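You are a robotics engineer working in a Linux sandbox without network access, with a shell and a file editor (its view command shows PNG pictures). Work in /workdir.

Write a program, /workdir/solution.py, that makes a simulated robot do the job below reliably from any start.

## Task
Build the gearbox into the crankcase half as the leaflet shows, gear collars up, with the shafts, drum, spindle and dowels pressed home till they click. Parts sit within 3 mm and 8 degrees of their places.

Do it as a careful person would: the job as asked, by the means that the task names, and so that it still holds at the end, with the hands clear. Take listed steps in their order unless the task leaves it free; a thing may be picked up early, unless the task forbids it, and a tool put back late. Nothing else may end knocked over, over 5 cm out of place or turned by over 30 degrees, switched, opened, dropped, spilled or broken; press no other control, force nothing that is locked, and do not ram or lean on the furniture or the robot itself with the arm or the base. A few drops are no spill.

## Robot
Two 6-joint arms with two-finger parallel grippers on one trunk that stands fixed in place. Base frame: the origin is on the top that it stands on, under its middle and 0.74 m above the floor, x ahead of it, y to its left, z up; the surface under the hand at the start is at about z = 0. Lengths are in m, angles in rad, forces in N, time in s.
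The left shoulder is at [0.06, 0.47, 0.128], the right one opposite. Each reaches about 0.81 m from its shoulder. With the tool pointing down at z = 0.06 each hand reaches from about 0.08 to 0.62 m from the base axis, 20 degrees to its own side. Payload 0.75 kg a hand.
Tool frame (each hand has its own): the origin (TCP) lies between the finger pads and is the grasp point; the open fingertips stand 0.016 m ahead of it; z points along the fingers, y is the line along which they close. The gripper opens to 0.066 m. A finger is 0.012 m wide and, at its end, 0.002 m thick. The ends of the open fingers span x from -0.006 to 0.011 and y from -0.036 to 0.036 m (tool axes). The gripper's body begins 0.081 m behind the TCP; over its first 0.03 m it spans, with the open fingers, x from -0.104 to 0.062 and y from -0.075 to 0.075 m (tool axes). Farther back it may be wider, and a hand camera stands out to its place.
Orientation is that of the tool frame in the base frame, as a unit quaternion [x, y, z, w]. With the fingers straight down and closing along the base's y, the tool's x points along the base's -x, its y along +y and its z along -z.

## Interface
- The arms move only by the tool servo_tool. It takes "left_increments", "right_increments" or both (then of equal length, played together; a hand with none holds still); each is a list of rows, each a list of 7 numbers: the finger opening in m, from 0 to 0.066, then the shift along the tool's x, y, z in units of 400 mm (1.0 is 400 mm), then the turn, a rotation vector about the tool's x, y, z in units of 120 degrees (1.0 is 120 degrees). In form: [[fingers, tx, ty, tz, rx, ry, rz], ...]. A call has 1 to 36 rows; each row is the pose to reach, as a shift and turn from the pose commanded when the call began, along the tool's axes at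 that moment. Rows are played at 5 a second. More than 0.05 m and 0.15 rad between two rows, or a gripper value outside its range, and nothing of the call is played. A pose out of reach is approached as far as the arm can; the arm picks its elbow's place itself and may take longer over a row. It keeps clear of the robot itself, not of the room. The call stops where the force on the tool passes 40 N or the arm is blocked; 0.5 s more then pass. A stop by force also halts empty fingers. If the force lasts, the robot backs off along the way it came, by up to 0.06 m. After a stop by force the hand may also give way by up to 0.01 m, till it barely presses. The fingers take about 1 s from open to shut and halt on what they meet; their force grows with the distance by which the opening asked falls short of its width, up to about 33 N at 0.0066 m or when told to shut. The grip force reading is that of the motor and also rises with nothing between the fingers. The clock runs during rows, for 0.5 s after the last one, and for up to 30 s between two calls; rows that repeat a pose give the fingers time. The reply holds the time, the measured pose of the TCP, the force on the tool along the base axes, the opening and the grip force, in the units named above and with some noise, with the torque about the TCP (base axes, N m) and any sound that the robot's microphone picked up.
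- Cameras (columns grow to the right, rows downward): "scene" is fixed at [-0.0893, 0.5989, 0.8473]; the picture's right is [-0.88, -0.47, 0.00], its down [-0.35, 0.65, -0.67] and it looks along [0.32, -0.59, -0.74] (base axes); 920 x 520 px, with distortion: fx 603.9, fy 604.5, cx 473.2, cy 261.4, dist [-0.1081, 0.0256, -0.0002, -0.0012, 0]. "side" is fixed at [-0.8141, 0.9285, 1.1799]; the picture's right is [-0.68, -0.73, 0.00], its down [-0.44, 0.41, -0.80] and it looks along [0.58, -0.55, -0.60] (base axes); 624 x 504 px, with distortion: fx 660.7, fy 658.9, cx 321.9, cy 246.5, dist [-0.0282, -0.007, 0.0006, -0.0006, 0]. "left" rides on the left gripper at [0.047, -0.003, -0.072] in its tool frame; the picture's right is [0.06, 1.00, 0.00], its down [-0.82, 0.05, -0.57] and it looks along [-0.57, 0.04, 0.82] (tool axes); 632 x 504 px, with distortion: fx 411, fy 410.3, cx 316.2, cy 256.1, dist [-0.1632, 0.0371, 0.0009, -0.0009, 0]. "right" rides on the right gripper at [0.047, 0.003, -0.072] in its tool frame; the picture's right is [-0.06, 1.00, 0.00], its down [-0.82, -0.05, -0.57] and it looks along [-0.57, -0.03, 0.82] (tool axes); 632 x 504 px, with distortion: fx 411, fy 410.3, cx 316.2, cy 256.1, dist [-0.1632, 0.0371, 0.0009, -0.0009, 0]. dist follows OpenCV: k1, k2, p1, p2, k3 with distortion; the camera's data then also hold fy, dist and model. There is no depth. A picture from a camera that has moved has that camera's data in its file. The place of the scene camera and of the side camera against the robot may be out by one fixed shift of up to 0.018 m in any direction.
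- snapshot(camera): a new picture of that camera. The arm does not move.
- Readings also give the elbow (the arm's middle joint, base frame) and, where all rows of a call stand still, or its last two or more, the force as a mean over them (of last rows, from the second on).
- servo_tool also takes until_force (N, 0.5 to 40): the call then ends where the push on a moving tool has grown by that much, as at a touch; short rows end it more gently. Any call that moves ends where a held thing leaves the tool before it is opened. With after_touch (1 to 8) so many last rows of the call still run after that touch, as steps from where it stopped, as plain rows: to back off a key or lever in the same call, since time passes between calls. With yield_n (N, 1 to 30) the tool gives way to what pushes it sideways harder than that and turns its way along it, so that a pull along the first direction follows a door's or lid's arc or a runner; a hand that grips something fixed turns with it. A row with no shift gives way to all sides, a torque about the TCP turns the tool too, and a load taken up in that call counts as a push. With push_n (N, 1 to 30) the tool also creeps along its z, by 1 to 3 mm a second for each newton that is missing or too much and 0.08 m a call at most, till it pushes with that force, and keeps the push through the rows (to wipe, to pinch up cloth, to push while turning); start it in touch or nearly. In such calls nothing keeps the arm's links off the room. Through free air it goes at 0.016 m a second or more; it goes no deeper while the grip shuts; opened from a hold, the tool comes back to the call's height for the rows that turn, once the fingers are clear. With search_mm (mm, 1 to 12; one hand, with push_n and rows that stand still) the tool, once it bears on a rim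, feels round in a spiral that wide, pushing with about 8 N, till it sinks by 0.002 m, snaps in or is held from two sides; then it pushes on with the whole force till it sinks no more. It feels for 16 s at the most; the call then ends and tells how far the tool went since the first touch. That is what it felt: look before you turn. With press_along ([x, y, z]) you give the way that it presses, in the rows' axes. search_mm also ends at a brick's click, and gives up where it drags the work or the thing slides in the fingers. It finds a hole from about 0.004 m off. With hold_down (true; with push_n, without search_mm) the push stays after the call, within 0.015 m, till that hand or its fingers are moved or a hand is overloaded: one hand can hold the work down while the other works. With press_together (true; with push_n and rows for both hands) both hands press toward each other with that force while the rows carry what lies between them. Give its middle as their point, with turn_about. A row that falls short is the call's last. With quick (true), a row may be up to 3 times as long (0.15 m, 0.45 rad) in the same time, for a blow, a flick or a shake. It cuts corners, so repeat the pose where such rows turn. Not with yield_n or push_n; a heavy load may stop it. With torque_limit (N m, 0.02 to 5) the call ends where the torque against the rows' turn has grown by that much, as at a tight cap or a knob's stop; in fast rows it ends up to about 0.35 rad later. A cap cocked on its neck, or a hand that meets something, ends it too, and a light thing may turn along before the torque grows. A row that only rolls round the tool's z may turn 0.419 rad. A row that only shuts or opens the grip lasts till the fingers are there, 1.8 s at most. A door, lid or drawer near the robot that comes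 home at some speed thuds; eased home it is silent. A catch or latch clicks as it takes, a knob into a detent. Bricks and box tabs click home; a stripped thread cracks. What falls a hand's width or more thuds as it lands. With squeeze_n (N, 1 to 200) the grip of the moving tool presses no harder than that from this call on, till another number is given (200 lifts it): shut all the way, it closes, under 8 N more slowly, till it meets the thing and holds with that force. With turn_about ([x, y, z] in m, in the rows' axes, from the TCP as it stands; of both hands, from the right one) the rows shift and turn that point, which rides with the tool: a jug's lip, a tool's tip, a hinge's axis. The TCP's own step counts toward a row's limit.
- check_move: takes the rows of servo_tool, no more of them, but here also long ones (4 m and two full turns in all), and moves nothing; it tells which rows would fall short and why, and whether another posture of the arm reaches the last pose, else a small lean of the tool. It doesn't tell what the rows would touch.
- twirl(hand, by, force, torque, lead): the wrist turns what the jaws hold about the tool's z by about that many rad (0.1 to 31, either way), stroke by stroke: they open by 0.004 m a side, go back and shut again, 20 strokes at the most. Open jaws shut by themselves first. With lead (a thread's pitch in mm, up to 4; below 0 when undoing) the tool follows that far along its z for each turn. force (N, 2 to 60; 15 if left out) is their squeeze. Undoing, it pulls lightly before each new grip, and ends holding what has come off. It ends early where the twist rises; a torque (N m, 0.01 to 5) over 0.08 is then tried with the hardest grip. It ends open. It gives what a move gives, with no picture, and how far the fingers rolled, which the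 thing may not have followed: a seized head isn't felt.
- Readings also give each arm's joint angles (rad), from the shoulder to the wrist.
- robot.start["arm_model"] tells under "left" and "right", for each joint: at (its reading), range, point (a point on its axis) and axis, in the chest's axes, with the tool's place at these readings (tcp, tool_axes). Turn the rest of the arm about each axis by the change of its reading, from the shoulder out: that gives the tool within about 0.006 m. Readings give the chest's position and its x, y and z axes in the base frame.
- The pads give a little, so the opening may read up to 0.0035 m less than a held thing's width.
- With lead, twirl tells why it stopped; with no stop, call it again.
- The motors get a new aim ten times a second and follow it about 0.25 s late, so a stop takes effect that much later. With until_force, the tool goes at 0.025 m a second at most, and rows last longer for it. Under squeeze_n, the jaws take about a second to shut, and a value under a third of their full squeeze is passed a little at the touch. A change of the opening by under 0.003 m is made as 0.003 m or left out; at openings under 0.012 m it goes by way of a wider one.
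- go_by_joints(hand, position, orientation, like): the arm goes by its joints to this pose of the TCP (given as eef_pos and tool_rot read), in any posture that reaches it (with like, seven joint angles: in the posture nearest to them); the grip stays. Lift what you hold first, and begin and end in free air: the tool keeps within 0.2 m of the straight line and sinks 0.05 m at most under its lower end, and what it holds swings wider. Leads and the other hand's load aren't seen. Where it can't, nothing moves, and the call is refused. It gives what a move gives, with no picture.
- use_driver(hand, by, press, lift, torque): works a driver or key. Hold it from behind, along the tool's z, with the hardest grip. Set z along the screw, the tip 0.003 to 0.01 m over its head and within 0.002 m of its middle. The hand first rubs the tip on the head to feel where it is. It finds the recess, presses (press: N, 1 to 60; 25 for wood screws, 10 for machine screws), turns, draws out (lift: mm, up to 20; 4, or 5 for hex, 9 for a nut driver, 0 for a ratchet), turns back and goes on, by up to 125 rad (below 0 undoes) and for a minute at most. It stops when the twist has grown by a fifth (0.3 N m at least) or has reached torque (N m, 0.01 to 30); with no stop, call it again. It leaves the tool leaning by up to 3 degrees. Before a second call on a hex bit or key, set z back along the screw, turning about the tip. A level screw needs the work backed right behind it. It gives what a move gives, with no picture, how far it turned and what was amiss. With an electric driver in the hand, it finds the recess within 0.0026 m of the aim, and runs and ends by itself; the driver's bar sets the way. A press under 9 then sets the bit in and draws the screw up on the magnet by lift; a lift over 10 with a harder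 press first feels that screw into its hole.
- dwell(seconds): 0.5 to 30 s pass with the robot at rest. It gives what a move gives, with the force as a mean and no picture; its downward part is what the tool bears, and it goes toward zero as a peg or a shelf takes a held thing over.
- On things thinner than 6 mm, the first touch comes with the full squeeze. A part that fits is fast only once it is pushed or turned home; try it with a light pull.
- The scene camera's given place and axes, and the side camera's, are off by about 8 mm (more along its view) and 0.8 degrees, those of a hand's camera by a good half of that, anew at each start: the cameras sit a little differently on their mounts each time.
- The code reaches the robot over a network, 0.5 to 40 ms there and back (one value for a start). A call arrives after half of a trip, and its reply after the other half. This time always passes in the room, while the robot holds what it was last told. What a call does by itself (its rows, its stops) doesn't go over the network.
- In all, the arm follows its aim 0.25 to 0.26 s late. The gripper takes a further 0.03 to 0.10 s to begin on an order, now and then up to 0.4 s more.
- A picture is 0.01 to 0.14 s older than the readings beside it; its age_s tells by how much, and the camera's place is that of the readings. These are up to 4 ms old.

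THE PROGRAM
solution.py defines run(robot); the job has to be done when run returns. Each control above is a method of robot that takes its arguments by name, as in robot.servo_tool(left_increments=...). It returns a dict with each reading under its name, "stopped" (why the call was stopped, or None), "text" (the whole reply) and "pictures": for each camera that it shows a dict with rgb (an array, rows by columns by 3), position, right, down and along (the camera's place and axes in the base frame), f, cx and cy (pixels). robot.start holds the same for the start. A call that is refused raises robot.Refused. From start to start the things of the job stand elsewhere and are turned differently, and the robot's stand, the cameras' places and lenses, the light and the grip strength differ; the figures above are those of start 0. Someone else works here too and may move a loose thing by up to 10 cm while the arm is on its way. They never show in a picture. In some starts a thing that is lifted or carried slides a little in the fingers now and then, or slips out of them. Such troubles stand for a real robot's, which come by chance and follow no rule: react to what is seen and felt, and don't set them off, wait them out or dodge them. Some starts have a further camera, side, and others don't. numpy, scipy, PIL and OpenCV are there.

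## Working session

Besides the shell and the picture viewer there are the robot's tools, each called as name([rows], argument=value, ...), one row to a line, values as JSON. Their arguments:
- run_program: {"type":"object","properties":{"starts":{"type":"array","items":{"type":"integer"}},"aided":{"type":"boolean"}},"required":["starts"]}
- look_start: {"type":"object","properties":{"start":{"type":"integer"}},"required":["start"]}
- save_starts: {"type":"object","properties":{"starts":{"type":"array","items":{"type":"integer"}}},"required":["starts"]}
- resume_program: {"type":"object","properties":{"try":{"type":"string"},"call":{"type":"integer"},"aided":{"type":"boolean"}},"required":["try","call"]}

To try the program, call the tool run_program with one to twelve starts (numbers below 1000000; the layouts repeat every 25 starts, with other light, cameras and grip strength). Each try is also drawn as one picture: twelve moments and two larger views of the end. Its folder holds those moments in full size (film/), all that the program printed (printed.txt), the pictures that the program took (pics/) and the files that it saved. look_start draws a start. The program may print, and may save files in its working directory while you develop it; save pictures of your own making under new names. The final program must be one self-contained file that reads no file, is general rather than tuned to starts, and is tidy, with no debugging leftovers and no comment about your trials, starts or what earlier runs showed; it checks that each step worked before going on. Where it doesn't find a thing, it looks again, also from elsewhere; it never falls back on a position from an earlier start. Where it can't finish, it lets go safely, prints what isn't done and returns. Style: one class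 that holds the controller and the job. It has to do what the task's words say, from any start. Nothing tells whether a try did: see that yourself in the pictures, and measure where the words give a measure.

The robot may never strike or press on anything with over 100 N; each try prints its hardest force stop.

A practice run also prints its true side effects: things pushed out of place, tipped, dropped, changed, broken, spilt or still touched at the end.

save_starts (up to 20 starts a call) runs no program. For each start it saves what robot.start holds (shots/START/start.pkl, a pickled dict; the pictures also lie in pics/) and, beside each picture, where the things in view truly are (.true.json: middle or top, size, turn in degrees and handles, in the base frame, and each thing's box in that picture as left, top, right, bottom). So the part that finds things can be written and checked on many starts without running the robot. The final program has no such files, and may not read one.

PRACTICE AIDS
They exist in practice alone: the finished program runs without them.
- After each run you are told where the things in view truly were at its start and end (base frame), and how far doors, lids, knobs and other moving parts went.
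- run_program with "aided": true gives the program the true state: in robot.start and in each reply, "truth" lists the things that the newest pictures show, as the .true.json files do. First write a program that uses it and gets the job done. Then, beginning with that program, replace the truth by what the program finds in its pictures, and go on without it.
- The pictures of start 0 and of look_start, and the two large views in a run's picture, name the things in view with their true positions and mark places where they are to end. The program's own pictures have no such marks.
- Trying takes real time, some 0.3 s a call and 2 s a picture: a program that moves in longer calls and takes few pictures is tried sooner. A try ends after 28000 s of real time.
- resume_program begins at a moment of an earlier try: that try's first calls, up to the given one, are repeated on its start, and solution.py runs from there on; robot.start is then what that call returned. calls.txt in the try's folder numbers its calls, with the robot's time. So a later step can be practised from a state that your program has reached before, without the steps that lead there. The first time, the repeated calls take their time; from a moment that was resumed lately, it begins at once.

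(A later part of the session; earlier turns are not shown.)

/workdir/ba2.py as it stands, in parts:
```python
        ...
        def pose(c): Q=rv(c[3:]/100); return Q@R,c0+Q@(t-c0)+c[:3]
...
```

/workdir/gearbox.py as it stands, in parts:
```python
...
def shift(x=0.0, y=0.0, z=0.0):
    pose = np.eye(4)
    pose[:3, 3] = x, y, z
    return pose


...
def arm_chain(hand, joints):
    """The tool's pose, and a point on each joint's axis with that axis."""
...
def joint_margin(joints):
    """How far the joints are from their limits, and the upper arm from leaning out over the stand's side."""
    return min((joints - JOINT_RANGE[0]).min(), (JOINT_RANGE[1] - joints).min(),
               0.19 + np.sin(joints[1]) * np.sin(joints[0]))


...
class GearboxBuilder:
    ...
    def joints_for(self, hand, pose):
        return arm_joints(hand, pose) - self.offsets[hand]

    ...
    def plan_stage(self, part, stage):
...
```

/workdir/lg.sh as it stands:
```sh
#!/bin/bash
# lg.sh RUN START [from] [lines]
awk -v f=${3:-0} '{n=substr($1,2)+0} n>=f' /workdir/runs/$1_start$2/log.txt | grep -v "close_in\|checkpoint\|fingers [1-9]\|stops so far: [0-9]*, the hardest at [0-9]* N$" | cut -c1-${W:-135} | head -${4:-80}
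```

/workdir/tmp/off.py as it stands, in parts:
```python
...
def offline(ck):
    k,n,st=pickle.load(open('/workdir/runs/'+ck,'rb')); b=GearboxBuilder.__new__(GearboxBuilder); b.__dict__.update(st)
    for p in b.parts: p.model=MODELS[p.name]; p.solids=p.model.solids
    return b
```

run_program(starts=[100,101,102,103,104,105])

```text
start 100: the program ran to its end; ended at 397 s after 226 calls; force stops 0; side effects: none; picture: runs/040_start100/film.png
truly, at the start (base frame, m): largest countershaft gear middle [0.065, -0.274, 0.008], turned -161.0 degrees; large countershaft gear middle [0.313, -0.366, 0.008], turned 164.0 degrees; small countershaft gear middle [0.149, -0.138, 0.008], turned 111.0 degrees; smallest countershaft gear middle [0.452, -0.411, 0.007], turned 64.0 degrees; small mainshaft gear middle [0.173, 0.156, 0.008], turned -2.0 degrees; medium mainshaft gear middle [0.285, 0.321, 0.008], turned -166.0 degrees; large mainshaft gear middle [0.105, 0.243, 0.007], turned -82.0 degrees; kick pinion middle [0.291, 0.155, 0.005], turned -154.0 degrees; shift fork middle [0.528, 0.308, 0.008], turned -20.0 degrees; shift fork middle [0.17, -0.042, 0.008], turned -30.0 degrees; thrust washer middle [0.446, -0.265, 0.025], turned -87.0 degrees; thrust washer middle [0.449, -0.321, 0.025], turned -87.0 degrees; oil strainer middle [0.403, -0.331, 0.033], turned -87.0 degrees; mainshaft middle [0.476, 0.184, 0.051], turned -88.0 degrees; countershaft middle [0.478, 0.134, 0.051], turned -88.0 degrees; shift drum middle [0.235, 0.048, 0.021], turned -179.0 degrees
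truly, at the end (base frame, m): largest countershaft gear middle [0.065, -0.274, 0.008], turned -161.0 degrees; large countershaft gear middle [0.313, -0.366, 0.008], turned 164.0 degrees; small countershaft gear middle [0.149, -0.138, 0.008], turned 111.0 degrees; smallest countershaft gear middle [0.452, -0.411, 0.007], turned 64.0 degrees; small mainshaft gear middle [0.173, 0.156, 0.008], turned -2.0 degrees; medium mainshaft gear middle [0.285, 0.321, 0.008], turned -166.0 degrees; large mainshaft gear middle [0.105, 0.243, 0.007], turned -82.0 degrees; kick pinion middle [0.291, 0.155, 0.005], turned -154.0 degrees; shift fork middle [0.528, 0.308, 0.008], turned -20.0 degrees; shift fork middle [0.17, -0.042, 0.008], turned -30.0 degrees; thrust washer middle [0.446, -0.265, 0.025], turned -87.0 degrees; thrust washer middle [0.449, -0.321, 0.025], turned -87.0 degrees; oil strainer middle [0.403, -0.331, 0.033], turned -87.0 degrees; mainshaft middle [0.325, -0.05, 0.073], turned -139.0 degrees; countershaft middle [0.325, -0.09, 0.073], turned -163.0 degrees; shift drum middle [0.235, 0.048, 0.021], turned -179.0 degrees
Not built in: largest countershaft gear, small mainshaft gear, large countershaft gear, shift fork, medium mainshaft gear, small countershaft gear, shift fork, large mainshaft gear, smallest countershaft gear, thrust washer, thrust washer, kick spindle, shift drum, kick pinion, oil strainer, case dowel, case dowel

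start 101: the program ran to its end; ended at 1766 s after 1001 calls; force stops 0; side effects: none; picture: runs/040_start101/film.png
truly, at the start (base frame, m): largest countershaft gear middle [0.289, -0.195, 0.008], turned -159.0 degrees; large countershaft gear middle [0.288, -0.274, 0.008], turned -180.0 degrees; small countershaft gear middle [0.216, -0.373, 0.008], turned -179.0 degrees; smallest countershaft gear middle [0.132, -0.124, 0.007], turned -30.0 degrees; small mainshaft gear middle [0.188, 0.139, 0.008], turned -82.0 degrees; medium mainshaft gear middle [0.094, 0.166, 0.008], turned 177.0 degrees; large mainshaft gear middle [0.527, -0.025, 0.007], turned -93.0 degrees; kick pinion middle [0.225, 0.257, 0.005], turned 15.0 degrees; shift fork middle [0.19, 0.058, 0.008], turned 11.0 degrees; shift fork middle [0.369, 0.254, 0.008], turned 111.0 degrees; thrust washer middle [0.456, -0.271, 0.025], turned -98.0 degrees; thrust washer middle [0.448, -0.327, 0.025], turned -98.0 degrees; oil strainer middle [0.401, -0.328, 0.033], turned -98.0 degrees; mainshaft middle [0.448, 0.371, 0.051], turned -89.0 degrees; countershaft middle [0.448, 0.321, 0.051], turned -89.0 degrees; shift drum middle [0.624, 0.348, 0.015], turned 101.0 degrees
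truly, at the end (base frame, m): largest countershaft gear middle [0.375, -0.04, 0.048], turned -9.0 degrees; large countershaft gear middle [0.375, -0.04, 0.064], turned -20.0 degrees; small countershaft gear middle [0.375, -0.04, 0.08], turned 81.0 degrees; smallest countershaft gear middle [0.375, -0.04, 0.095], turned -121.0 degrees; small mainshaft gear middle [0.375, 0.0, 0.064], turned -6.0 degrees; medium mainshaft gear middle [0.375, 0.0, 0.08], turned -88.0 degrees; large mainshaft gear middle [0.375, 0.0, 0.095], turned -60.0 degrees; kick pinion middle [0.352, -0.078, 0.05], turned -27.0 degrees; shift fork middle [0.394, -0.03, 0.074], turned -150.0 degrees; shift fork middle [0.394, -0.011, 0.09], turned 152.0 degrees; thrust washer middle [0.375, -0.04, 0.102], turned -28.0 degrees; thrust washer middle [0.375, 0.0, 0.102], turned -18.0 degrees; oil strainer middle [0.332, 0.022, 0.044], turned 91.0 degrees; mainshaft middle [0.375, 0.0, 0.073], turned 127.0 degrees; countershaft middle [0.375, -0.04, 0.073], turned 151.0 degrees; shift drum middle [0.438, -0.02, 0.068], turned 61.0 degrees
The gearbox is built.

start 102: the program ran to its end; ended at 1572 s after 703 calls; force stops 0; side effects: none; picture: runs/040_start102/film.png
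truly, at the start (base frame, m): largest countershaft gear middle [0.177, -0.093, 0.008], turned 113.0 degrees; large countershaft gear middle [0.22, -0.19, 0.008], turned -56.0 degrees; small countershaft gear middle [0.213, -0.34, 0.008], turned -80.0 degrees; smallest countershaft gear middle [0.511, -0.389, 0.007], turned 168.0 degrees; small mainshaft gear middle [0.273, -0.112, 0.008], turned 51.0 degrees; medium mainshaft gear middle [0.276, 0.243, 0.008], turned -151.0 degrees; large mainshaft gear middle [0.229, 0.085, 0.007], turned 102.0 degrees; kick pinion middle [0.587, 0.268, 0.005], turned -76.0 degrees; shift fork middle [0.118, 0.295, 0.008], turned -55.0 degrees; shift fork middle [0.521, 0.005, 0.008], turned -123.0 degrees; thrust washer middle [0.408, -0.262, 0.025], turned -101.0 degrees; thrust washer middle [0.398, -0.317, 0.025], turned -101.0 degrees; oil strainer middle [0.351, -0.317, 0.033], turned -101.0 degrees; mainshaft middle [0.464, 0.343, 0.051], turned -97.0 degrees; countershaft middle [0.458, 0.293, 0.051], turned -97.0 degrees; shift drum middle [0.151, 0.087, 0.015], turned -58.0 degrees
truly, at the end (base frame, m): largest countershaft gear middle [0.375, -0.04, 0.048], turned 45.0 degrees; large countershaft gear middle [0.375, -0.04, 0.064], turned 175.0 degrees; small countershaft gear middle [0.375, -0.04, 0.08], turned 140.0 degrees; smallest countershaft gear middle [0.511, -0.389, 0.007], turned 168.0 degrees; small mainshaft gear middle [0.375, 0.0, 0.064], turned 0.0 degrees; medium mainshaft gear middle [0.375, 0.0, 0.08], turned 48.0 degrees; large mainshaft gear middle [0.229, 0.085, 0.007], turned 102.0 degrees; kick pinion middle [0.587, 0.268, 0.005], turned -76.0 degrees; shift fork middle [0.394, -0.03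, 0.074], turned -151.0 degrees; shift fork middle [0.394, -0.01, 0.095], turned 148.0 degrees; thrust washer middle [0.408, -0.262, 0.025], turned -101.0 degrees; thrust washer middle [0.398, -0.317, 0.025], turned -101.0 degrees; oil strainer middle [0.351, -0.317, 0.033], turned -101.0 degrees; mainshaft middle [0.375, 0.0, 0.073], turned 129.0 degrees; countershaft middle [0.375, -0.04, 0.073], turned 149.0 degrees; shift drum middle [0.151, 0.087, 0.015], turned -58.0 degrees
Not built in: shift fork, large mainshaft gear, smallest countershaft gear, thrust washer, thrust washer, kick spindle, shift drum, kick pinion, oil strainer, case dowel, case dowel

start 103: the program ran to its end; ended at 1769 s after 976 calls; force stops 0; side effects: none; picture: runs/040_start103/film.png
truly, at the start (base frame, m): largest countershaft gear middle [0.168, -0.218, 0.008], turned 89.0 degrees; large countershaft gear middle [0.612, -0.258, 0.008], turned -4.0 degrees; small countershaft gear middle [0.199, -0.353, 0.008], turned 31.0 degrees; smallest countershaft gear middle [0.359, -0.424, 0.007], turned 68.0 degrees; small mainshaft gear middle [0.602, 0.341, 0.008], turned -12.0 degrees; medium mainshaft gear middle [0.251, 0.0, 0.008], turned 156.0 degrees; large mainshaft gear middle [0.145, 0.223, 0.007], turned -76.0 degrees; kick pinion middle [0.514, 0.103, 0.005], turned 34.0 degrees; shift fork middle [0.234, 0.3, 0.008], turned -140.0 degrees; shift fork middle [0.137, 0.023, 0.008], turned 93.0 degrees; thrust washer middle [0.423, -0.24, 0.025], turned -101.0 degrees; thrust washer middle [0.413, -0.295, 0.025], turned -101.0 degrees; oil strainer middle [0.366, -0.294, 0.033], turned -101.0 degrees; mainshaft middle [0.497, 0.346, 0.051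], turned -91.0 degrees; countershaft middle [0.496, 0.296, 0.051], turned -91.0 degrees; shift drum middle [0.376, 0.239, 0.015], turned -48.0 degrees
truly, at the end (base frame, m): largest countershaft gear middle [0.375, -0.04, 0.048], turned -44.0 degrees; large countershaft gear middle [0.375, -0.04, 0.064], turned 73.0 degrees; small countershaft gear middle [0.375, -0.04, 0.08], turned -76.0 degrees; smallest countershaft gear middle [0.375, -0.04, 0.095], turned -102.0 degrees; small mainshaft gear middle [0.375, 0.0, 0.064], turned -81.0 degrees; medium mainshaft gear middle [0.375, 0.0, 0.08], turned 168.0 degrees; large mainshaft gear middle [0.375, 0.0, 0.095], turned 64.0 degrees; kick pinion middle [0.351, -0.077, 0.05], turned 60.0 degrees; shift fork middle [0.394, -0.01, 0.09], turned 151.0 degrees; shift fork middle [0.394, -0.03, 0.074], turned -151.0 degrees; thrust washer middle [0.375, 0.0, 0.102], turned -8.0 degrees; thrust washer middle [0.375, -0.04, 0.102], turned 160.0 degrees; oil strainer middle [0.332, 0.022, 0.044], turned 90.0 degrees; mainshaft middle [0.375, 0.0, 0.073], turned 145.0 degrees; countershaft middle [0.375, -0.04, 0.073], turned 151.0 degrees; shift drum middle [0.438, -0.02, 0.068], turned 75.0 degrees
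The gearbox is built.

start 104: the program ran to its end; ended at 2791 s after 1211 calls; force stops 0; side effects: none; picture: runs/040_start104/film.png
truly, at the start (base frame, m): largest countershaft gear middle [0.332, -0.308, 0.008], turned 134.0 degrees; large countershaft gear middle [0.142, -0.192, 0.008], turned 57.0 degrees; small countershaft gear middle [0.223, -0.292, 0.008], turned 37.0 degrees; smallest countershaft gear middle [0.519, -0.453, 0.007], turned -6.0 degrees; small mainshaft gear middle [0.522, 0.003, 0.008], turned -145.0 degrees; medium mainshaft gear middle [0.17, 0.215, 0.008], turned 105.0 degrees; large mainshaft gear middle [0.24, 0.017, 0.007], turned -37.0 degrees; kick pinion middle [0.259, 0.267, 0.005], turned -24.0 degrees; shift fork middle [0.3, 0.142, 0.008], turned -1.0 degrees; shift fork middle [0.592, 0.24, 0.008], turned 145.0 degrees; thrust washer middle [0.523, -0.273, 0.025], turned -100.0 degrees; thrust washer middle [0.513, -0.328, 0.025], turned -100.0 degrees; oil strainer middle [0.466, -0.328, 0.033], turned -100.0 degrees; mainshaft middle [0.513, 0.301, 0.051], turned -108.0 degrees; countershaft middle [0.498, 0.253, 0.051], turned -108.0 degrees; shift drum middle [0.141, -0.021, 0.015], turned 175.0 degrees
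truly, at the end (base frame, m): largest countershaft gear middle [0.375, -0.09, 0.048], turned -39.0 degrees; large countershaft gear middle [0.375, -0.09, 0.064], turned -76.0 degrees; small countershaft gear middle [0.375, -0.09, 0.08], turned -121.0 degrees; smallest countershaft gear middle [0.375, -0.09, 0.095], turned 137.0 degrees; small mainshaft gear middle [0.375, -0.05, 0.064], turned -176.0 degrees; medium mainshaft gear middle [0.375, -0.05, 0.08], turned -121.0 degrees; large mainshaft gear middle [0.375, -0.05, 0.095], turned -16.0 degrees; kick pinion middle [0.259, 0.267, 0.005], turned -24.0 degrees; shift fork middle [0.394, -0.079, 0.074], turned -152.0 degrees; shift fork middle [0.394, -0.06, 0.09], turned 151.0 degrees; thrust washer middle [0.506, -0.242, 0.017], turned -121.0 degrees; thrust washer middle [0.513, -0.328, 0.025], turned -100.0 degrees; oil strainer middle [0.466, -0.328, 0.033], turned -100.0 degrees; mainshaft middle [0.375, -0.05, 0.073], turned 140.0 degrees; countershaft middle [0.375, -0.09, 0.073], turned 141.0 degrees; shift drum middle [0.141, -0.021, 0.015], turned 175.0 degrees
Not built in: thrust washer, thrust washer, kick spindle, shift drum, kick pinion, oil strainer, case dowel, case dowel

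start 105: the program ran to its end; ended at 1737 s after 941 calls; force stops 0; side effects: none; picture: runs/040_start105/film.png
truly, at the start (base frame, m): largest countershaft gear middle [0.437, -0.386, 0.008], turned 147.0 degrees; large countershaft gear middle [0.06, -0.117, 0.008], turned 46.0 degrees; small countershaft gear middle [0.215, -0.242, 0.008], turned 92.0 degrees; smallest countershaft gear middle [0.282, -0.221, 0.007], turned 0.0 degrees; small mainshaft gear middle [0.334, 0.315, 0.008], turned 92.0 degrees; medium mainshaft gear middle [0.312, 0.259, 0.008], turned 22.0 degrees; large mainshaft gear middle [0.102, 0.056, 0.007], turned -81.0 degrees; kick pinion middle [0.172, 0.171, 0.005], turned -123.0 degrees; shift fork middle [0.281, 0.186, 0.008], turned -29.0 degrees; shift fork middle [0.214, -0.054, 0.008], turned -44.0 degrees; thrust washer middle [0.581, -0.238, 0.025], turned -86.0 degrees; thrust washer middle [0.584, -0.294, 0.025], turned -86.0 degrees; oil strainer middle [0.539, -0.305, 0.033], turned -86.0 degrees; mainshaft middle [0.493, 0.335, 0.051], turned -81.0 degrees; countershaft middle [0.501, 0.286, 0.051], turned -81.0 degrees; shift drum middle [0.428, 0.192, 0.015], turned 123.0 degrees
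truly, at the end (base frame, m): largest countershaft gear middle [0.375, -0.04, 0.048], turned -34.0 degrees; large countershaft gear middle [0.375, -0.04, 0.064], turned -44.0 degrees; small countershaft gear middle [0.375, -0.04, 0.08], turned -60.0 degrees; smallest countershaft gear middle [0.375, -0.04, 0.095], turned -121.0 degrees; small mainshaft gear middle [0.375, 0.0, 0.064], turned -64.0 degrees; medium mainshaft gear middle [0.375, 0.0, 0.08], turned -138.0 degrees; large mainshaft gear middle [0.375, 0.0, 0.095], turned 27.0 degrees; kick pinion middle [0.352, -0.078, 0.05], turned 176.0 degrees; shift fork middle [0.394, -0.01, 0.09], turned 150.0 degrees; shift fork middle [0.394, -0.03, 0.074], turned -150.0 degrees; thrust washer middle [0.375, -0.04, 0.102], turned -26.0 degrees; thrust washer middle [0.375, 0.0, 0.102], turned -36.0 degrees; oil strainer middle [0.332, 0.022, 0.044], turned -90.0 degrees; mainshaft middle [0.375, 0.0, 0.073], turned 176.0 degrees; countershaft middle [0.375, -0.04, 0.073], turned 159.0 degrees; shift drum middle [0.438, -0.02, 0.068], turned 58.0 degrees
Not built in: case dowel, case dowel
```

```bash
cd /workdir && python taps.py 040; W=170 ./lg.sh 040 100 150 60
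```

```text
040_start100 L3 CS3p. MS1. g0!! g0!! g0!! g0!! g0!! g0!! g0!! g0!! g0!! g0!! g0!! g0!! FAILED!! L0 [226 260s
040_start101 CS2. MS2. g1. g1. g1. FK1 FK1. g1. g1. FK1 FK1. g1. g1. W1. W2. SP1. DR1. PI1 PI1. ST1. DO1 DO1p DO1 DO2p. DO1p. L0 [999 1253s
040_start102 L5 CS1. MS2. g1. g1. g1. FK1 FK1. g1. g1. FK1 FK0!SF FAILED L89 [701 915s
040_start103 CS1. MS1. g1. g1. g0F g1. FK1. g1. g1. FK1. g1. g1. W1. W1. SP1. DR1. PI1 PI1. ST5. DO2p DO1 DO2p. DO1 DO1p. L0 [974 1202s
040_start104 L3 CS1. MS1. g0!SF g1. g1. g1. FK1. g1. g2. FK0!SF FK1. g2. g1. W0!SF L27 W0F L9 W0F L29 W0F!! L27 W0F W0F L17 W0F L35 W0F L38 W0F L3 W0F L34 W0F!! L27 W0F FAILED L0 [1211 1787s
040_start105 CS1. MS1. g1. g1. g1. FK1. g1. g1. FK1. g1. g1. W1. W1. SP1. DR1. PI1. ST0F ST1. DO3pp DO1 DO0F DO0F DO0F DO0F DO0F DO0F DO0F DO0F DO0F DO0F FAILED L0 [939 1193s
[153 186s]    drift [-0.3 -0.8  0.5] 0.53
[157 188s]    TAP from [-0.3  0.4  4.9] to [ 0.8 -0.9  1.2] q2 0.96
[158 189s]      lean 4 [ 1.4 -1.4  1.1] F [-1.  1.  7.]
[159 190s]      lean 6 [ 1.8 -1.1  1.2] F [0. 1. 9.]
[160 191s]    <servo_tool> None | heard: snap
[160 191s]      lean 12 [ 0.8 -0.5 -0.2] F [-0.  0. 17.]
[162 193s] STAGE 0 countershaft done
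[162 193s] plan mainshaft [469.3 183.3  50. ] cost 2.6 left (-20, 20) to [317.3 -50.9  28.6] 1s
[164 196s]    rest moved [-4.   0.2  0.5] rot [0.1 0.  0.3] tilt 0.0 found 0.49  
[166 197s]    rest moved [ 0.3 -0.2  0.1] rot [ 0.2 -0.   0.6] tilt 0.0 found 0.47  
[171 199s]    fingers 0 -> 14.0 tool moved [ 0.7  0.  -0. ]
[173 201s]    held moved [ 1.  -0.8 -0.1] rot [-0.3 -0.2  0. ] tilt 1.2 found 0.53  w 14.0
[175 204s]    held moved [-0.  -0.1 -0. ] rot [ 0.1 -0.1 -0. ] tilt 0.4 found 0.48  w 14.0
[177 207s]    held moved [-0.1  0.1 -0. ] rot [ 0.   0.1 -0. ] tilt 0.2 found 0.49  w 14.0
[177 207s]    drift [-0.2 -1.1  0.2] 0.54
[184 211s]    TAP from [ 0.3 -0.6  3.4] to [ 1.2 -1.9  1.5] q2 1.13
[185 212s]      lean 4 [ 0.5  0.2 -4.5] F [-0.  0.  2.]
[186 213s]      lean 7 [  0.2   0.9 -10.3] F [-0.  1.  5.]
[188 215s]      lean 7 [  0.4   0.5 -10.4] F [-4.  8.  7.]
[188 215s]    lower 2 to 28.8 got 29.8
[190 217s]      lean 6 [  0.2   0.9 -10.3] F [-4.  9.  5.]
[191 219s]      lean 12 [  0.4   0.5 -10.5] F [ 0.  0. 16.]
[192 220s]      lean 17 [  0.6   0.4 -10.8] F [-5. 10. 19.]
[193 221s]      lean 21 [  0.3  -0.  -12.6] F [-2.  4. 23.]
[194 222s]    <servo_tool> None | heard: snap
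[194 222s]      lean 25 [ -0.4   1.6 -20.1] F [ 1. -1. 27.]
[198 225s] STAGE 1 mainshaft done
[198 226s] plan largest countershaft gear [  58.1 -274.3    8. ] cost 3.5 right (30, -30) to [317.2 -90.9  40.1] 1s
[200 229s]    <servo_tool> stopped in row 9 (right hand): the arm was blocked (upper arm on something outside); the commanded pose is now the measured one | the right upp
[201 230s]    <servo_tool> stopped in row 4 (right hand): the arm was blocked (upper arm on something outside); the commanded pose is now the measured one | the right upp
[201 231s] plan largest countershaft gear [  58.1 -274.3    8. ] cost 3.5 right (30, -30) to [317.2 -90.9  40.1] 1s
[202 232s]    <servo_tool> stopped in row 3 (right hand): the arm was blocked (upper arm on something outside); the commanded pose is now the measured one | the right upp
[203 232s]    <servo_tool> stopped in row 4 (right hand): the arm was blocked (upper arm on something outside); the commanded pose is now the measured one | the right upp
[203 234s] plan largest countershaft gear [  58.1 -274.3    8. ] cost 3.5 right (30, -30) to [317.2 -90.9  40.1] 1s
[204 234s]    <servo_tool> stopped in row 3 (right hand): the arm was blocked (upper arm on something outside); the commanded pose is now the measured one | the right upp
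[205 235s]    <servo_tool> stopped in row 4 (right hand): the arm was blocked (upper arm on something outside); the commanded pose is now the measured one | the right upp
[205 236s] plan largest countershaft gear [  58.1 -274.3    8. ] cost 3.5 right (30, -30) to [317.2 -90.9  40.1] 1s
[206 237s]    <servo_tool> stopped in row 3 (right hand): the arm was blocked (upper arm on something outside); the commanded pose is now the measured one | the right upp
[207 237s]    <servo_tool> stopped in row 4 (right hand): the arm was blocked (upper arm on something outside); the commanded pose is now the measured one | the right upp
[207 239s] plan largest countershaft gear [  58.1 -274.3    8. ] cost 3.5 right (30, -30) to [317.2 -90.9  40.1] 1s
[208 239s]    <servo_tool> stopped in row 3 (right hand): the arm was blocked (upper arm on something outside); the commanded pose is now the measured one | the right upp
[209 240s]    <servo_tool> stopped in row 4 (right hand): the arm was blocked (upper arm on something outside); the commanded pose is now the measured one | the right upp
[209 241s] plan largest countershaft gear [  58.1 -274.3    8. ] cost 3.5 right (30, -30) to [317.2 -90.9  40.1] 1s
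[210 242s]    <servo_tool> stopped in row 3 (right hand): the arm was blocked (upper arm on something outside); the commanded pose is now the measured one | the right upp
[211 243s]    <servo_tool> stopped in row 4 (right hand): the arm was blocked (upper arm on something outside); the commanded pose is now the measured one | the right upp
[211 244s] plan largest countershaft gear [  58.1 -274.3    8. ] cost 3.5 right (30, -30) to [317.2 -90.9  40.1] 1s
[212 245s]    <servo_tool> stopped in row 3 (right hand): the arm was blocked (upper arm on something outside); the commanded pose is now the measured one | the right upp
[213 245s]    <servo_tool> stopped in row 4 (right hand): the arm was blocked (upper arm on something outside); the commanded pose is now the measured one | the right upp
[213 247s] plan largest countershaft gear [  58.1 -274.3    8. ] cost 3.5 right (30, -30) to [317.2 -90.9  40.1] 1s
[214 247s]    <servo_tool> stopped in row 3 (right hand): the arm was blocked (upper arm on something outside); the commanded pose is now the measured one | the right upp
[215 248s]    <servo_tool> stopped in row 4 (right hand): the arm was blocked (upper arm on something outside); the commanded pose is now the measured one | the right upp
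[215 249s] plan largest countershaft gear [  58.1 -274.3    8. ] cost 3.5 right (30, -30) to [317.2 -90.9  40.1] 1s
[216 250s]    <servo_tool> stopped in row 3 (right hand): the arm was blocked (upper arm on something outside); the commanded pose is now the measured one | the right upp
[217 251s]    <servo_tool> stopped in row 4 (right hand): the arm was blocked (upper arm on something outside); the commanded pose is now the measured one | the right upp
[217 252s] plan largest countershaft gear [  58.1 -274.3    8. ] cost 3.5 right (30, -30) to [317.2 -90.9  40.1] 1s
[218 253s]    <servo_tool> stopped in row 3 (right hand): the arm was blocked (upper arm on something outside); the commanded pose is now the measured one | the right upp
[219 253s]    <servo_tool> stopped in row 4 (right hand): the arm was blocked (upper arm on something outside); the commanded pose is now the measured one | the right upp
[219 254s] plan largest countershaft gear [  58.1 -274.3    8. ] cost 3.5 right (30, -30) to [317.2 -90.9  40.1] 1s
[220 255s]    <servo_tool> stopped in row 4 (right hand): the arm was blocked (upper arm on something outside); the commanded pose is now the measured one | the right upp
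[221 256s]    <servo_tool> stopped in row 4 (right hand): the arm was blocked (upper arm on something outside); the commanded pose is now the measured one | the right upp
```

```bash
cd /workdir && grep -m2 "blocked" runs/040_start100/log.txt; cat > tmp/a.py <<'EOF'
from tmp.off import *
b=offline('040_start100/ck02.pkl'); part=b.parts[2]
p=b.plan_stage(part,STAGES[2]); T=p.pose@p.grip
np.set_printoptions(precision=2)
for z in (0,42,100,200):
    j=b.joints_for(p.hand,shift(z=z)@T); print(j,joint_margin(j),arm_chain(p.hand,j)[1][2:4])
print([ (f.pose[:3,3],f.solids) for f in b.fixtures[2:]])
print(b.case)
EOF
python -m tmp.a; ls runs/040_start100/film | head -20
```

```text
[200 229s]    <servo_tool> stopped in row 9 (right hand): the arm was blocked (upper arm on something outside); the commanded pose is now the measured one | the right upper arm leant on something, up to 43 N / hardest press of base, trunk or arm so far: 33 N / stops so far: 1 / stopped in row 9 (right hand): the arm was blocked (upper arm on something outside); the commanded pose is now the measured one
[201 230s]    <servo_tool> stopped in row 4 (right hand): the arm was blocked (upper arm on something outside); the commanded pose is now the measured one | the right upper arm leant on something, up to 46 N / hardest press of base, trunk or arm so far: 45 N / stops so far: 2 / stopped in row 4 (right hand): the arm was blocked (upper arm on something outside); the commanded pose is now the measured one
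[1.22 0.06 2.41 0.37 1.08 0.44] 0.117082842482924 [[  86.14 -397.93  423.98]
 [ 149.93 -221.99  189.51]]
[ 1.22 -0.06  2.36  0.35  1.24  0.5 ] 0.117082842482924 [[  73.66 -432.34  431.11]
 [ 149.99 -221.83  231.46]]
[ 1.22 -0.19  2.26  0.33  1.45  0.58] 0.01083779028378204 [[  60.42 -468.84  433.74]
 [ 150.08 -221.6   289.4 ]]
[ 1.22 -0.3   2.02  0.34  1.79  0.69] -0.08919353787724732 [[  49.   -500.35  432.04]
 [ 150.23 -221.19  389.35]]
[(array([317.32, -50.85,   0.06]), [(np.float64(467.73418620771787), np.float64(0.0), np.float64(1.5707963267948966), np.float64(900.0), 50.0, 0.0, 0, 900), (np.float64(0.0), np.float64(-617.4787783547931), np.float64(0.0), np.float64(900.0), 50.0, 0.0, 0, 900)]), (array([515.35, -59.89,   0.06]), [(np.float64(125.0), np.float64(0.0), np.float64(0.0), np.float64(125.0), np.float64(214.02455740507054), 0.0, 0, 320)])]
[[  1.     0.     0.   317.32]
 [ -0.     1.     0.   -50.85]
 [  0.     0.     1.     0.06]
 [  0.     0.     0.     1.  ]]
00_0s.png
01_20s.png
02_47s.png
03_68s.png
04_96s.png
05_119s.png
06_162s.png
07_192s.png
08_239s.png
09_281s.png
10_350s.png
11_397s.png
```

View /workdir/runs/040_start100/film.png

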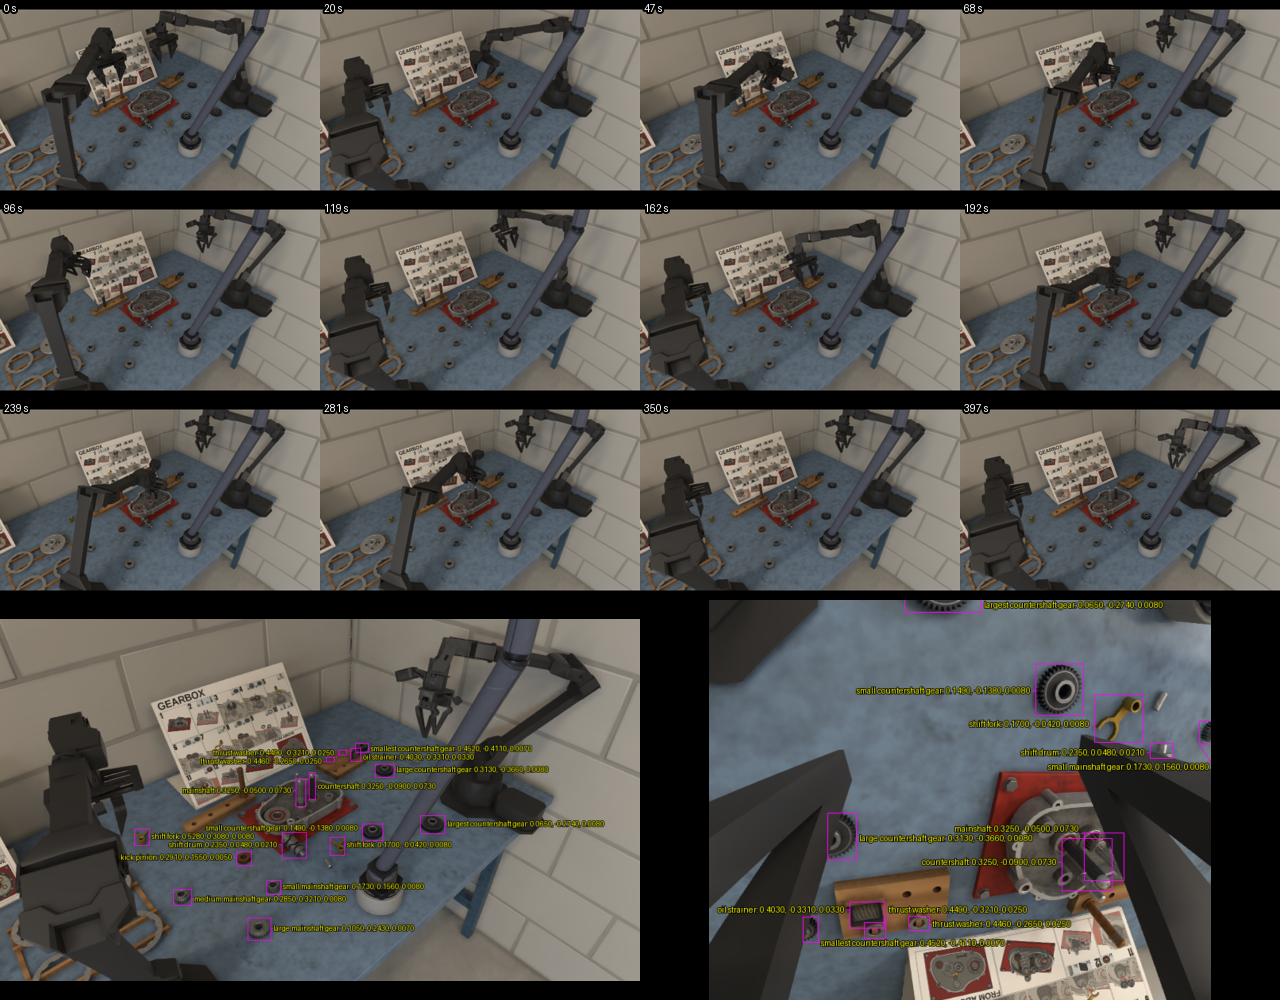

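```bash
cd /workdir && grep -n "STAGE 7" runs/040_start102/log.txt; W=190 ./lg.sh 040 102 425 48
```

```text
190:[410 456s] STAGE 7 small countershaft gear done
[425 471s]    held moved [-0.1 -0.3 -2.1] rot [ 0.1 -1.1  1.2] tilt 1.4 found 0.46  w 14.9
[427 473s]    held moved [-0.  -0.1 -0.1] rot [0.4 0.1 0.3] tilt 0.1 found 0.47  w 14.9
[427 474s]    drift [ 0.1 -0.1 -0.2] 0.50
[432 477s]    TAP from [0.1 0.5 2.1] to [-0.1 -0.1  1.7] q2 0.68
[433 478s]      lean 4 [-0.4  0.8 -3.3] F [-1.  0.  2.]
[434 479s]      lean 7 [ -0.8   1.1 -12.3] F [-4.  2. -0.]
[437 482s]      lean 7 [ -0.5   1.1 -19.4] F [-5.  5.  6.]
[439 484s]      lean 7 [ -0.4   1.1 -19.8] F [-4.  4.  7.]
[439 484s]    lower 5 to 81.8 got 86.5
[443 488s]    drift [ 0.1  0.  -0.3] 0.46
[443 488s]    seat moved [ 0.   0.4 -3. ] rot [ 3.2 -3.4  1.6] tilt 4.0 found 0.47  drop 4.8 -> up 5.5
[444 491s] plan shift fork [392.8  -8.3  96.2] cost 10.6 right (50, 20) to [409.3 -19.6  82. ] 2s
[447 496s]    rest moved [ 0.4 -0.2  0.2] rot [0.8 0.  2.1] tilt 4.0 found 0.47  
[449 497s]    rest moved [ 0.4  0.2 -0.5] rot [-0.   0.  -0.1] tilt 4.0 found 0.42  
[458 503s]    fingers 0 -> 14.9 tool moved [-2.3  1.   0.3]
[459 505s]    <servo_tool> stopped in row 8 (right hand): the held thing left the tool; the commanded pose is now the measured one | stopped in row 8 (right hand): the held thing left the to
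[459 505s] SLIPPED shift fork width 0.0 at [406.3 -21.2 131.7]
[460 505s] FORGET shift fork
[462 508s] look_down 390.0 -8.0 250 right missing ['shift fork']
[465 516s] look_down 398.0 88.0 250 left missing ['shift fork']
[468 522s] look_down 478.0 -48.0 250 right missing ['shift fork']
[470 525s] look_down 300.0 -48.0 250 right missing ['shift fork']
[473 530s] look_down 326.0 88.0 250 left missing ['shift fork']
[475 535s] look_down 716.0 292.0 250 left missing ['shift fork']
[477 537s] look_down 466.0 84.0 250 left missing ['shift fork']
[481 543s] look_down 718.0 -314.0 250 right missing ['shift fork']
[483 548s] look_down 34.0 -342.0 250 right missing ['shift fork']
[486 551s] look_down 280.0 474.0 250 left missing ['shift fork']
[488 556s] look_down 46.0 342.0 250 left missing ['shift fork']
[491 560s] look_down 22.0 -64.0 250 right missing ['shift fork']
[494 566s] look_down 10.0 98.0 250 left missing ['shift fork']
[496 570s] look_down 730.0 364.0 250 left missing ['shift fork']
[500 576s] look_down 528.0 -530.0 250 right missing ['shift fork']
[503 580s] look_down 326.0 536.0 250 left missing ['shift fork']
[505 584s] look_down 638.0 532.0 250 left missing ['shift fork']
[507 588s] look_down 390.0 -8.0 290 left missing ['shift fork']
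[511 597s] look_down 498.0 -72.0 290 right missing ['shift fork']
[513 599s] look_down 288.0 -82.0 290 right missing ['shift fork']
[516 604s] look_down 416.0 166.0 290 left missing ['shift fork']
[518 607s] look_down 310.0 214.0 290 left missing ['shift fork']
[521 611s] look_down 158.0 -146.0 290 right missing ['shift fork']
[523 614s] look_down 554.0 -246.0 290 right missing ['shift fork']
[526 620s] look_down 544.0 46.0 290 left missing ['shift fork']
[528 623s] look_down 90.0 160.0 290 left missing ['shift fork']
[530 627s] look_down 674.0 286.0 290 left missing ['shift fork']
[533 632s] look_down 40.0 -144.0 290 right missing ['shift fork']
[535 635s] look_down 626.0 -368.0 290 right missing ['shift fork']
[538 639s] look_down 278.0 324.0 290 left missing ['shift fork']
```

```bash
cd /workdir && grep -n "STAGE 16" runs/040_start105/log.txt; W=170 ./lg.sh 040 105 745 100 | grep -v "lean"
```

```text
352:[663 781s] STAGE 16 oil strainer done
[746 912s] plan case dowel [329.1  72.3  56.9] cost 20.5 left (20, -55) to [200. 288.   5.] 26s
[749 925s]    rest moved [0.  0.3 0. ] rot [-0.  0.  0.] tilt 180.0 found 0.45  
[751 926s]    rest moved [ 0.1 -0.5  0.4] rot [ 0.2  0.  -0.2] tilt 180.0 found 0.51  
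[757 930s]    fingers 0 -> 8.4 tool moved [-0.1 -1.4 -0.1]
[759 933s]    held moved [-0.8 -0.1  0.8] rot [ 0.  -0.8  0.1] tilt 179.2 found 0.69  w 8.6
[761 939s]    held moved [ 0.  -0.3 -0. ] rot [-0.1 -0.5 -0.1] tilt 90.0 found 0.64  w 8.6
[766 943s]    TAP from [-0.4  0.1  3.2] to [ 1.5 -2.   0.3] q2 2.18
[766 943s]    lower 0 to 4.5 got 5.3
[770 952s] plan case dowel [200. 300.   5.] cost 7.3 left (-90, 45) to [329.1  72.3  44.9] 6s
[773 959s]    rest moved [-0.3 -0.5 -0. ] rot [0.1 0.  0.1] tilt 90.0 found 0.68  
[775 960s]    rest moved [-0.1  0.1 -0. ] rot [ 0.1 -0.   0.1] tilt 90.0 found 0.67  
[776 961s]    <servo_tool> None | left hand out of reach, approached as far as the arm can: row 2 (row 2: the arm would meet the robot's body; short by 0.005 m and 0.0 ra
[777 961s]    <servo_tool> None | left hand out of reach, approached as far as the arm can: row 1 (row 1: the arm would meet the robot's body; short by 0.004 m and 0.0 ra
[778 962s]    <servo_tool> None | left hand out of reach, approached as far as the arm can: row 1 (row 1: the arm would meet the robot's body; short by 0.004 m and 0.0 ra
[779 962s]    <servo_tool> None | left hand out of reach, approached as far as the arm can: row 1 (row 1: the arm would meet the robot's body; short by 0.004 m and 0.0 ra
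[780 962s]    <servo_tool> None | left hand out of reach, approached as far as the arm can: row 1 (row 1: the arm would meet the robot's body; short by 0.004 m and 0.0 ra
[781 963s]    <servo_tool> None | left hand out of reach, approached as far as the arm can: row 1 (row 1: the arm would meet the robot's body; short by 0.004 m and 0.0 ra
[782 963s]    <servo_tool> None | left hand out of reach, approached as far as the arm can: row 1 (row 1: the arm would meet the robot's body; short by 0.004 m and 0.0 ra
[783 963s]    <servo_tool> None | left hand out of reach, approached as far as the arm can: row 1 (row 1: the arm would meet the robot's body; short by 0.004 m and 0.0 ra
[784 964s]    fingers 0 -> 0.0 tool moved [-0.5 -0.5 -0.2]
[786 965s] FORGET case dowel
[788 969s] look_down 200.0 300.0 250 left missing ['case dowel']
[788 980s] plan case dowel [200.  299.8   5. ] cost 7.4 left (-88, 45) to [329.1  72.3  44.9] 11s
[790 986s]    rest moved [-0.8  0.1  0.2] rot [ 1.5 -0.   1.5] tilt 90.0 found 0.78  
[792 988s]    rest moved [ 0.  -0.6 -0.1] rot [0.1 0.  0.1] tilt 90.0 found 0.63  
[793 988s]    <servo_tool> None | left hand out of reach, approached as far as the arm can: row 2 (row 2: the arm would meet the robot's body; short by 0.004 m and 0.0 ra
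[794 988s]    <servo_tool> None | left hand out of reach, approached as far as the arm can: row 1 (row 1: the arm would meet the robot's body; short by 0.004 m and 0.0 ra
[795 989s]    <servo_tool> None | left hand out of reach, approached as far as the arm can: row 1 (row 1: the arm would meet the robot's body; short by 0.004 m and 0.0 ra
[796 989s]    <servo_tool> None | left hand out of reach, approached as far as the arm can: row 1 (row 1: the arm would meet the robot's body; short by 0.004 m and 0.0 ra
[797 989s]    <servo_tool> None | left hand out of reach, approached as far as the arm can: row 1 (row 1: the arm would meet the robot's body; short by 0.004 m and 0.0 ra
[798 990s]    <servo_tool> None | left hand out of reach, approached as far as the arm can: row 1 (row 1: the arm would meet the robot's body; short by 0.004 m and 0.0 ra
[799 990s]    <servo_tool> None | left hand out of reach, approached as far as the arm can: row 1 (row 1: the arm would meet the robot's body; short by 0.004 m and 0.0 ra
[800 991s]    <servo_tool> None | left hand out of reach, approached as far as the arm can: row 1 (row 1: the arm would meet the robot's body; short by 0.004 m and 0.0 ra
[801 991s]    fingers 0 -> 0.0 tool moved [-0.6 -0.7 -0.2]
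[803 993s] FORGET case dowel
[805 996s] look_down 200.0 300.0 250 left missing ['case dowel']
[805 1004s] plan case dowel [200.2 299.7   5. ] cost 7.4 left (-89, 45) to [329.1  72.3  44.9] 8s
[807 1009s]    rest moved [-0.9  0.3 -0.1] rot [ 0.7 -0.   0.7] tilt 90.0 found 0.73  
[809 1011s]    rest moved [ 0.3 -0.3  0.1] rot [0.1 0.  0.1] tilt 90.0 found 0.65  
[810 1011s]    <servo_tool> None | left hand out of reach, approached as far as the arm can: row 2 (row 2: the arm would meet the robot's body; short by 0.004 m and 0.0 r
[811 1011s]    <servo_tool> None | left hand out of reach, approached as far as the arm can: row 1 (row 1: the arm would meet the robot's body; short by 0.004 m and 0.0 r
[812 1012s]    <servo_tool> None | left hand out of reach, approached as far as the arm can: row 1 (row 1: the arm would meet the robot's body; short by 0.005 m and 0.0 r
[813 1012s]    <servo_tool> None | left hand out of reach, approached as far as the arm can: row 1 (row 1: the arm would meet the robot's body; short by 0.004 m and 0.0 r
[814 1012s]    <servo_tool> None | left hand out of reach, approached as far as the arm can: row 1 (row 1: the arm would meet the robot's body; short by 0.004 m and 0.0 r
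[815 1012s]    <servo_tool> None | left hand out of reach, approached as far as the arm can: row 1 (row 1: the arm would meet the robot's body; short by 0.004 m and 0.0 r
[816 1013s]    <servo_tool> None | left hand out of reach, approached as far as the arm can: row 1 (row 1: the arm would meet the robot's body; short by 0.004 m and 0.0 r
[817 1013s]    <servo_tool> None | left hand out of reach, approached as far as the arm can: row 1 (row 1: the arm would meet the robot's body; short by 0.004 m and 0.0 r
[818 1014s]    fingers 0 -> 0.0 tool moved [ 0.1  0.1 -0. ]
[820 1015s] FORGET case dowel
[822 1019s] look_down 200.0 300.0 250 left missing ['case dowel']
[822 1031s] plan case dowel [200.9 299.5   5. ] cost 7.3 left (-93, 45) to [329.1  72.3  44.9] 12s
[824 1038s]    rest moved [-0.5  0.6  0.1] rot [-1.9  0.  -1.9] tilt 90.0 found 0.76  
[826 1040s]    rest moved [-0.2 -0.4  0.2] rot [-0.1  0.  -0.1] tilt 90.0 found 0.63  
[827 1040s]    <servo_tool> None | left hand out of reach, approached as far as the arm can: row 2 (row 2: the arm would meet the robot's body; short by 0.006 m and 0.0 r
[828 1041s]    <servo_tool> None | left hand out of reach, approached as far as the arm can: row 1 (row 1: the arm would meet the robot's body; short by 0.004 m and 0.0 r
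[829 1041s]    <servo_tool> None | left hand out of reach, approached as far as the arm can: row 1 (row 1: the arm would meet the robot's body; short by 0.004 m and 0.0 r
[830 1041s]    <servo_tool> None | left hand out of reach, approached as far as the arm can: row 1 (row 1: the arm would meet the robot's body; short by 0.004 m and 0.0 r
[831 1041s]    <servo_tool> None | left hand out of reach, approached as far as the arm can: row 1 (row 1: the arm would meet the robot's body; short by 0.004 m and 0.0 r
[832 1042s]    <servo_tool> None | left hand out of reach, approached as far as the arm can: row 1 (row 1: the arm would meet the robot's body; short by 0.004 m and 0.0 r
[833 1043s]    <servo_tool> None | left hand out of reach, approached as far as the arm can: row 1 (row 1: the arm would meet the robot's body; short by 0.004 m and 0.0 r
[834 1043s]    <servo_tool> None | left hand out of reach, approached as far as the arm can: row 1 (row 1: the arm would meet the robot's body; short by 0.004 m and 0.0 r
[835 1043s]    fingers 0 -> 0.0 tool moved [-0.1 -0.  -0.3]
[837 1045s] FORGET case dowel
[839 1049s] look_down 200.0 300.0 250 left missing ['case dowel']
[839 1058s] plan case dowel [200.  299.6   5. ] cost 7.4 left (-88, 45) to [329.1  72.3  44.9] 9s
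[841 1063s]    rest moved [-0.6  0.3  0.1] rot [ 1.5 -0.   1.5] tilt 90.0 found 0.83  
[843 1064s]    rest moved [ 0.1 -0.2  0.1] rot [-0. -0. -0.] tilt 90.0 found 0.66  
[844 1065s]    <servo_tool> None | left hand out of reach, approached as far as the arm can: row 2 (row 2: the arm would meet the robot's body; short by 0.006 m and 0.0 r
[845 1065s]    <servo_tool> None | left hand out of reach, approached as far as the arm can: row 1 (row 1: the arm would meet the robot's body; short by 0.004 m and 0.0 r
[846 1065s]    <servo_tool> None | left hand out of reach, approached as far as the arm can: row 1 (row 1: the arm would meet the robot's body; short by 0.004 m and 0.0 r
[847 1066s]    <servo_tool> None | left hand out of reach, approached as far as the arm can: row 1 (row 1: the arm would meet the robot's body; short by 0.004 m and 0.0 r
[848 1066s]    <servo_tool> None | left hand out of reach, approached as far as the arm can: row 1 (row 1: the arm would meet the robot's body; short by 0.004 m and 0.0 r
[849 1066s]    <servo_tool> None | left hand out of reach, approached as far as the arm can: row 1 (row 1: the arm would meet the robot's body; short by 0.004 m and 0.0 r
[850 1067s]    <servo_tool> None | left hand out of reach, approached as far as the arm can: row 1 (row 1: the arm would meet the robot's body; short by 0.004 m and 0.0 r
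[851 1067s]    <servo_tool> None | left hand out of reach, approached as far as the arm can: row 1 (row 1: the arm would meet the robot's body; short by 0.004 m and 0.0 r
[852 1068s]    fingers 0 -> 0.0 tool moved [-0.1  0.1 -0.3]
[854 1069s] FORGET case dowel
[856 1073s] look_down 200.0 300.0 250 left missing ['case dowel']
[856 1082s] plan case dowel [200.2 299.8   5. ] cost 7.3 left (-90, 45) to [329.1  72.3  44.9] 9s
[858 1087s]    rest moved [-0.6  0.1  0.1] rot [ 0.1 -0.   0.1] tilt 90.0 found 0.76  
[860 1089s]    rest moved [ 0.  -0.4  0. ] rot [0.2 0.  0.2] tilt 90.0 found 0.65  
[861 1089s]    <servo_tool> None | left hand out of reach, approached as far as the arm can: row 2 (row 2: the arm would meet the robot's body; short by 0.004 m and 0.0 r
[862 1090s]    <servo_tool> None | left hand out of reach, approached as far as the arm can: row 1 (row 1: the arm would meet the robot's body; short by 0.004 m and 0.0 r
[863 1090s]    <servo_tool> None | left hand out of reach, approached as far as the arm can: row 1 (row 1: the arm would meet the robot's body; short by 0.004 m and 0.0 r
[864 1090s]    <servo_tool> None | left hand out of reach, approached as far as the arm can: row 1 (row 1: the arm would meet the robot's body; short by 0.003 m and 0.0 r
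[865 1091s]    <servo_tool> None | left hand out of reach, approached as far as the arm can: row 1 (row 1: the arm would meet the robot's body; short by 0.004 m and 0.0 r
[866 1091s]    <servo_tool> None | left hand out of reach, approached as far as the arm can: row 1 (row 1: the arm would meet the robot's body; short by 0.004 m and 0.0 r
[867 1092s]    <servo_tool> None | left hand out of reach, approached as far as the arm can: row 1 (row 1: the arm would meet the robot's body; short by 0.003 m and 0.0 r
[868 1092s]    <servo_tool> None | left hand out of reach, approached as far as the arm can: row 1 (row 1: the arm would meet the robot's body; short by 0.003 m and 0.0 r
[869 1092s]    fingers 0 -> 0.0 tool moved [ 0.1 -0.1 -0.1]
[871 1094s] FORGET case dowel
[873 1097s] look_down 200.0 300.0 250 left missing ['case dowel']
[873 1108s] plan case dowel [200.1 299.8   5. ] cost 7.4 left (-89, 45) to [329.1  72.3  44.9] 11s
[875 1114s]    rest moved [-0.8  0.   0. ] rot [ 0.7 -0.   0.7] tilt 90.0 found 0.74  
[877 1115s]    rest moved [ 0.2 -0.2  0.1] rot [0.2 0.  0.2] tilt 90.0 found 0.65  
[878 1116s]    <servo_tool> None | left hand out of reach, approached as far as the arm can: row 2 (row 2: the arm would meet the robot's body; short by 0.005 m and 0.0 r
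[879 1116s]    <servo_tool> None | left hand out of reach, approached as far as the arm can: row 1 (row 1: the arm would meet the robot's body; short by 0.004 m and 0.0 r
[880 1117s]    <servo_tool> None | left hand out of reach, approached as far as the arm can: row 1 (row 1: the arm would meet the robot's body; short by 0.004 m and 0.0 r
[881 1117s]    <servo_tool> None | left hand out of reach, approached as far as the arm can: row 1 (row 1: the arm would meet the robot's body; short by 0.004 m and 0.0 r
[882 1117s]    <servo_tool> None | left hand out of reach, approached as far as the arm can: row 1 (row 1: the arm would meet the robot's body; short by 0.004 m and 0.0 r
```

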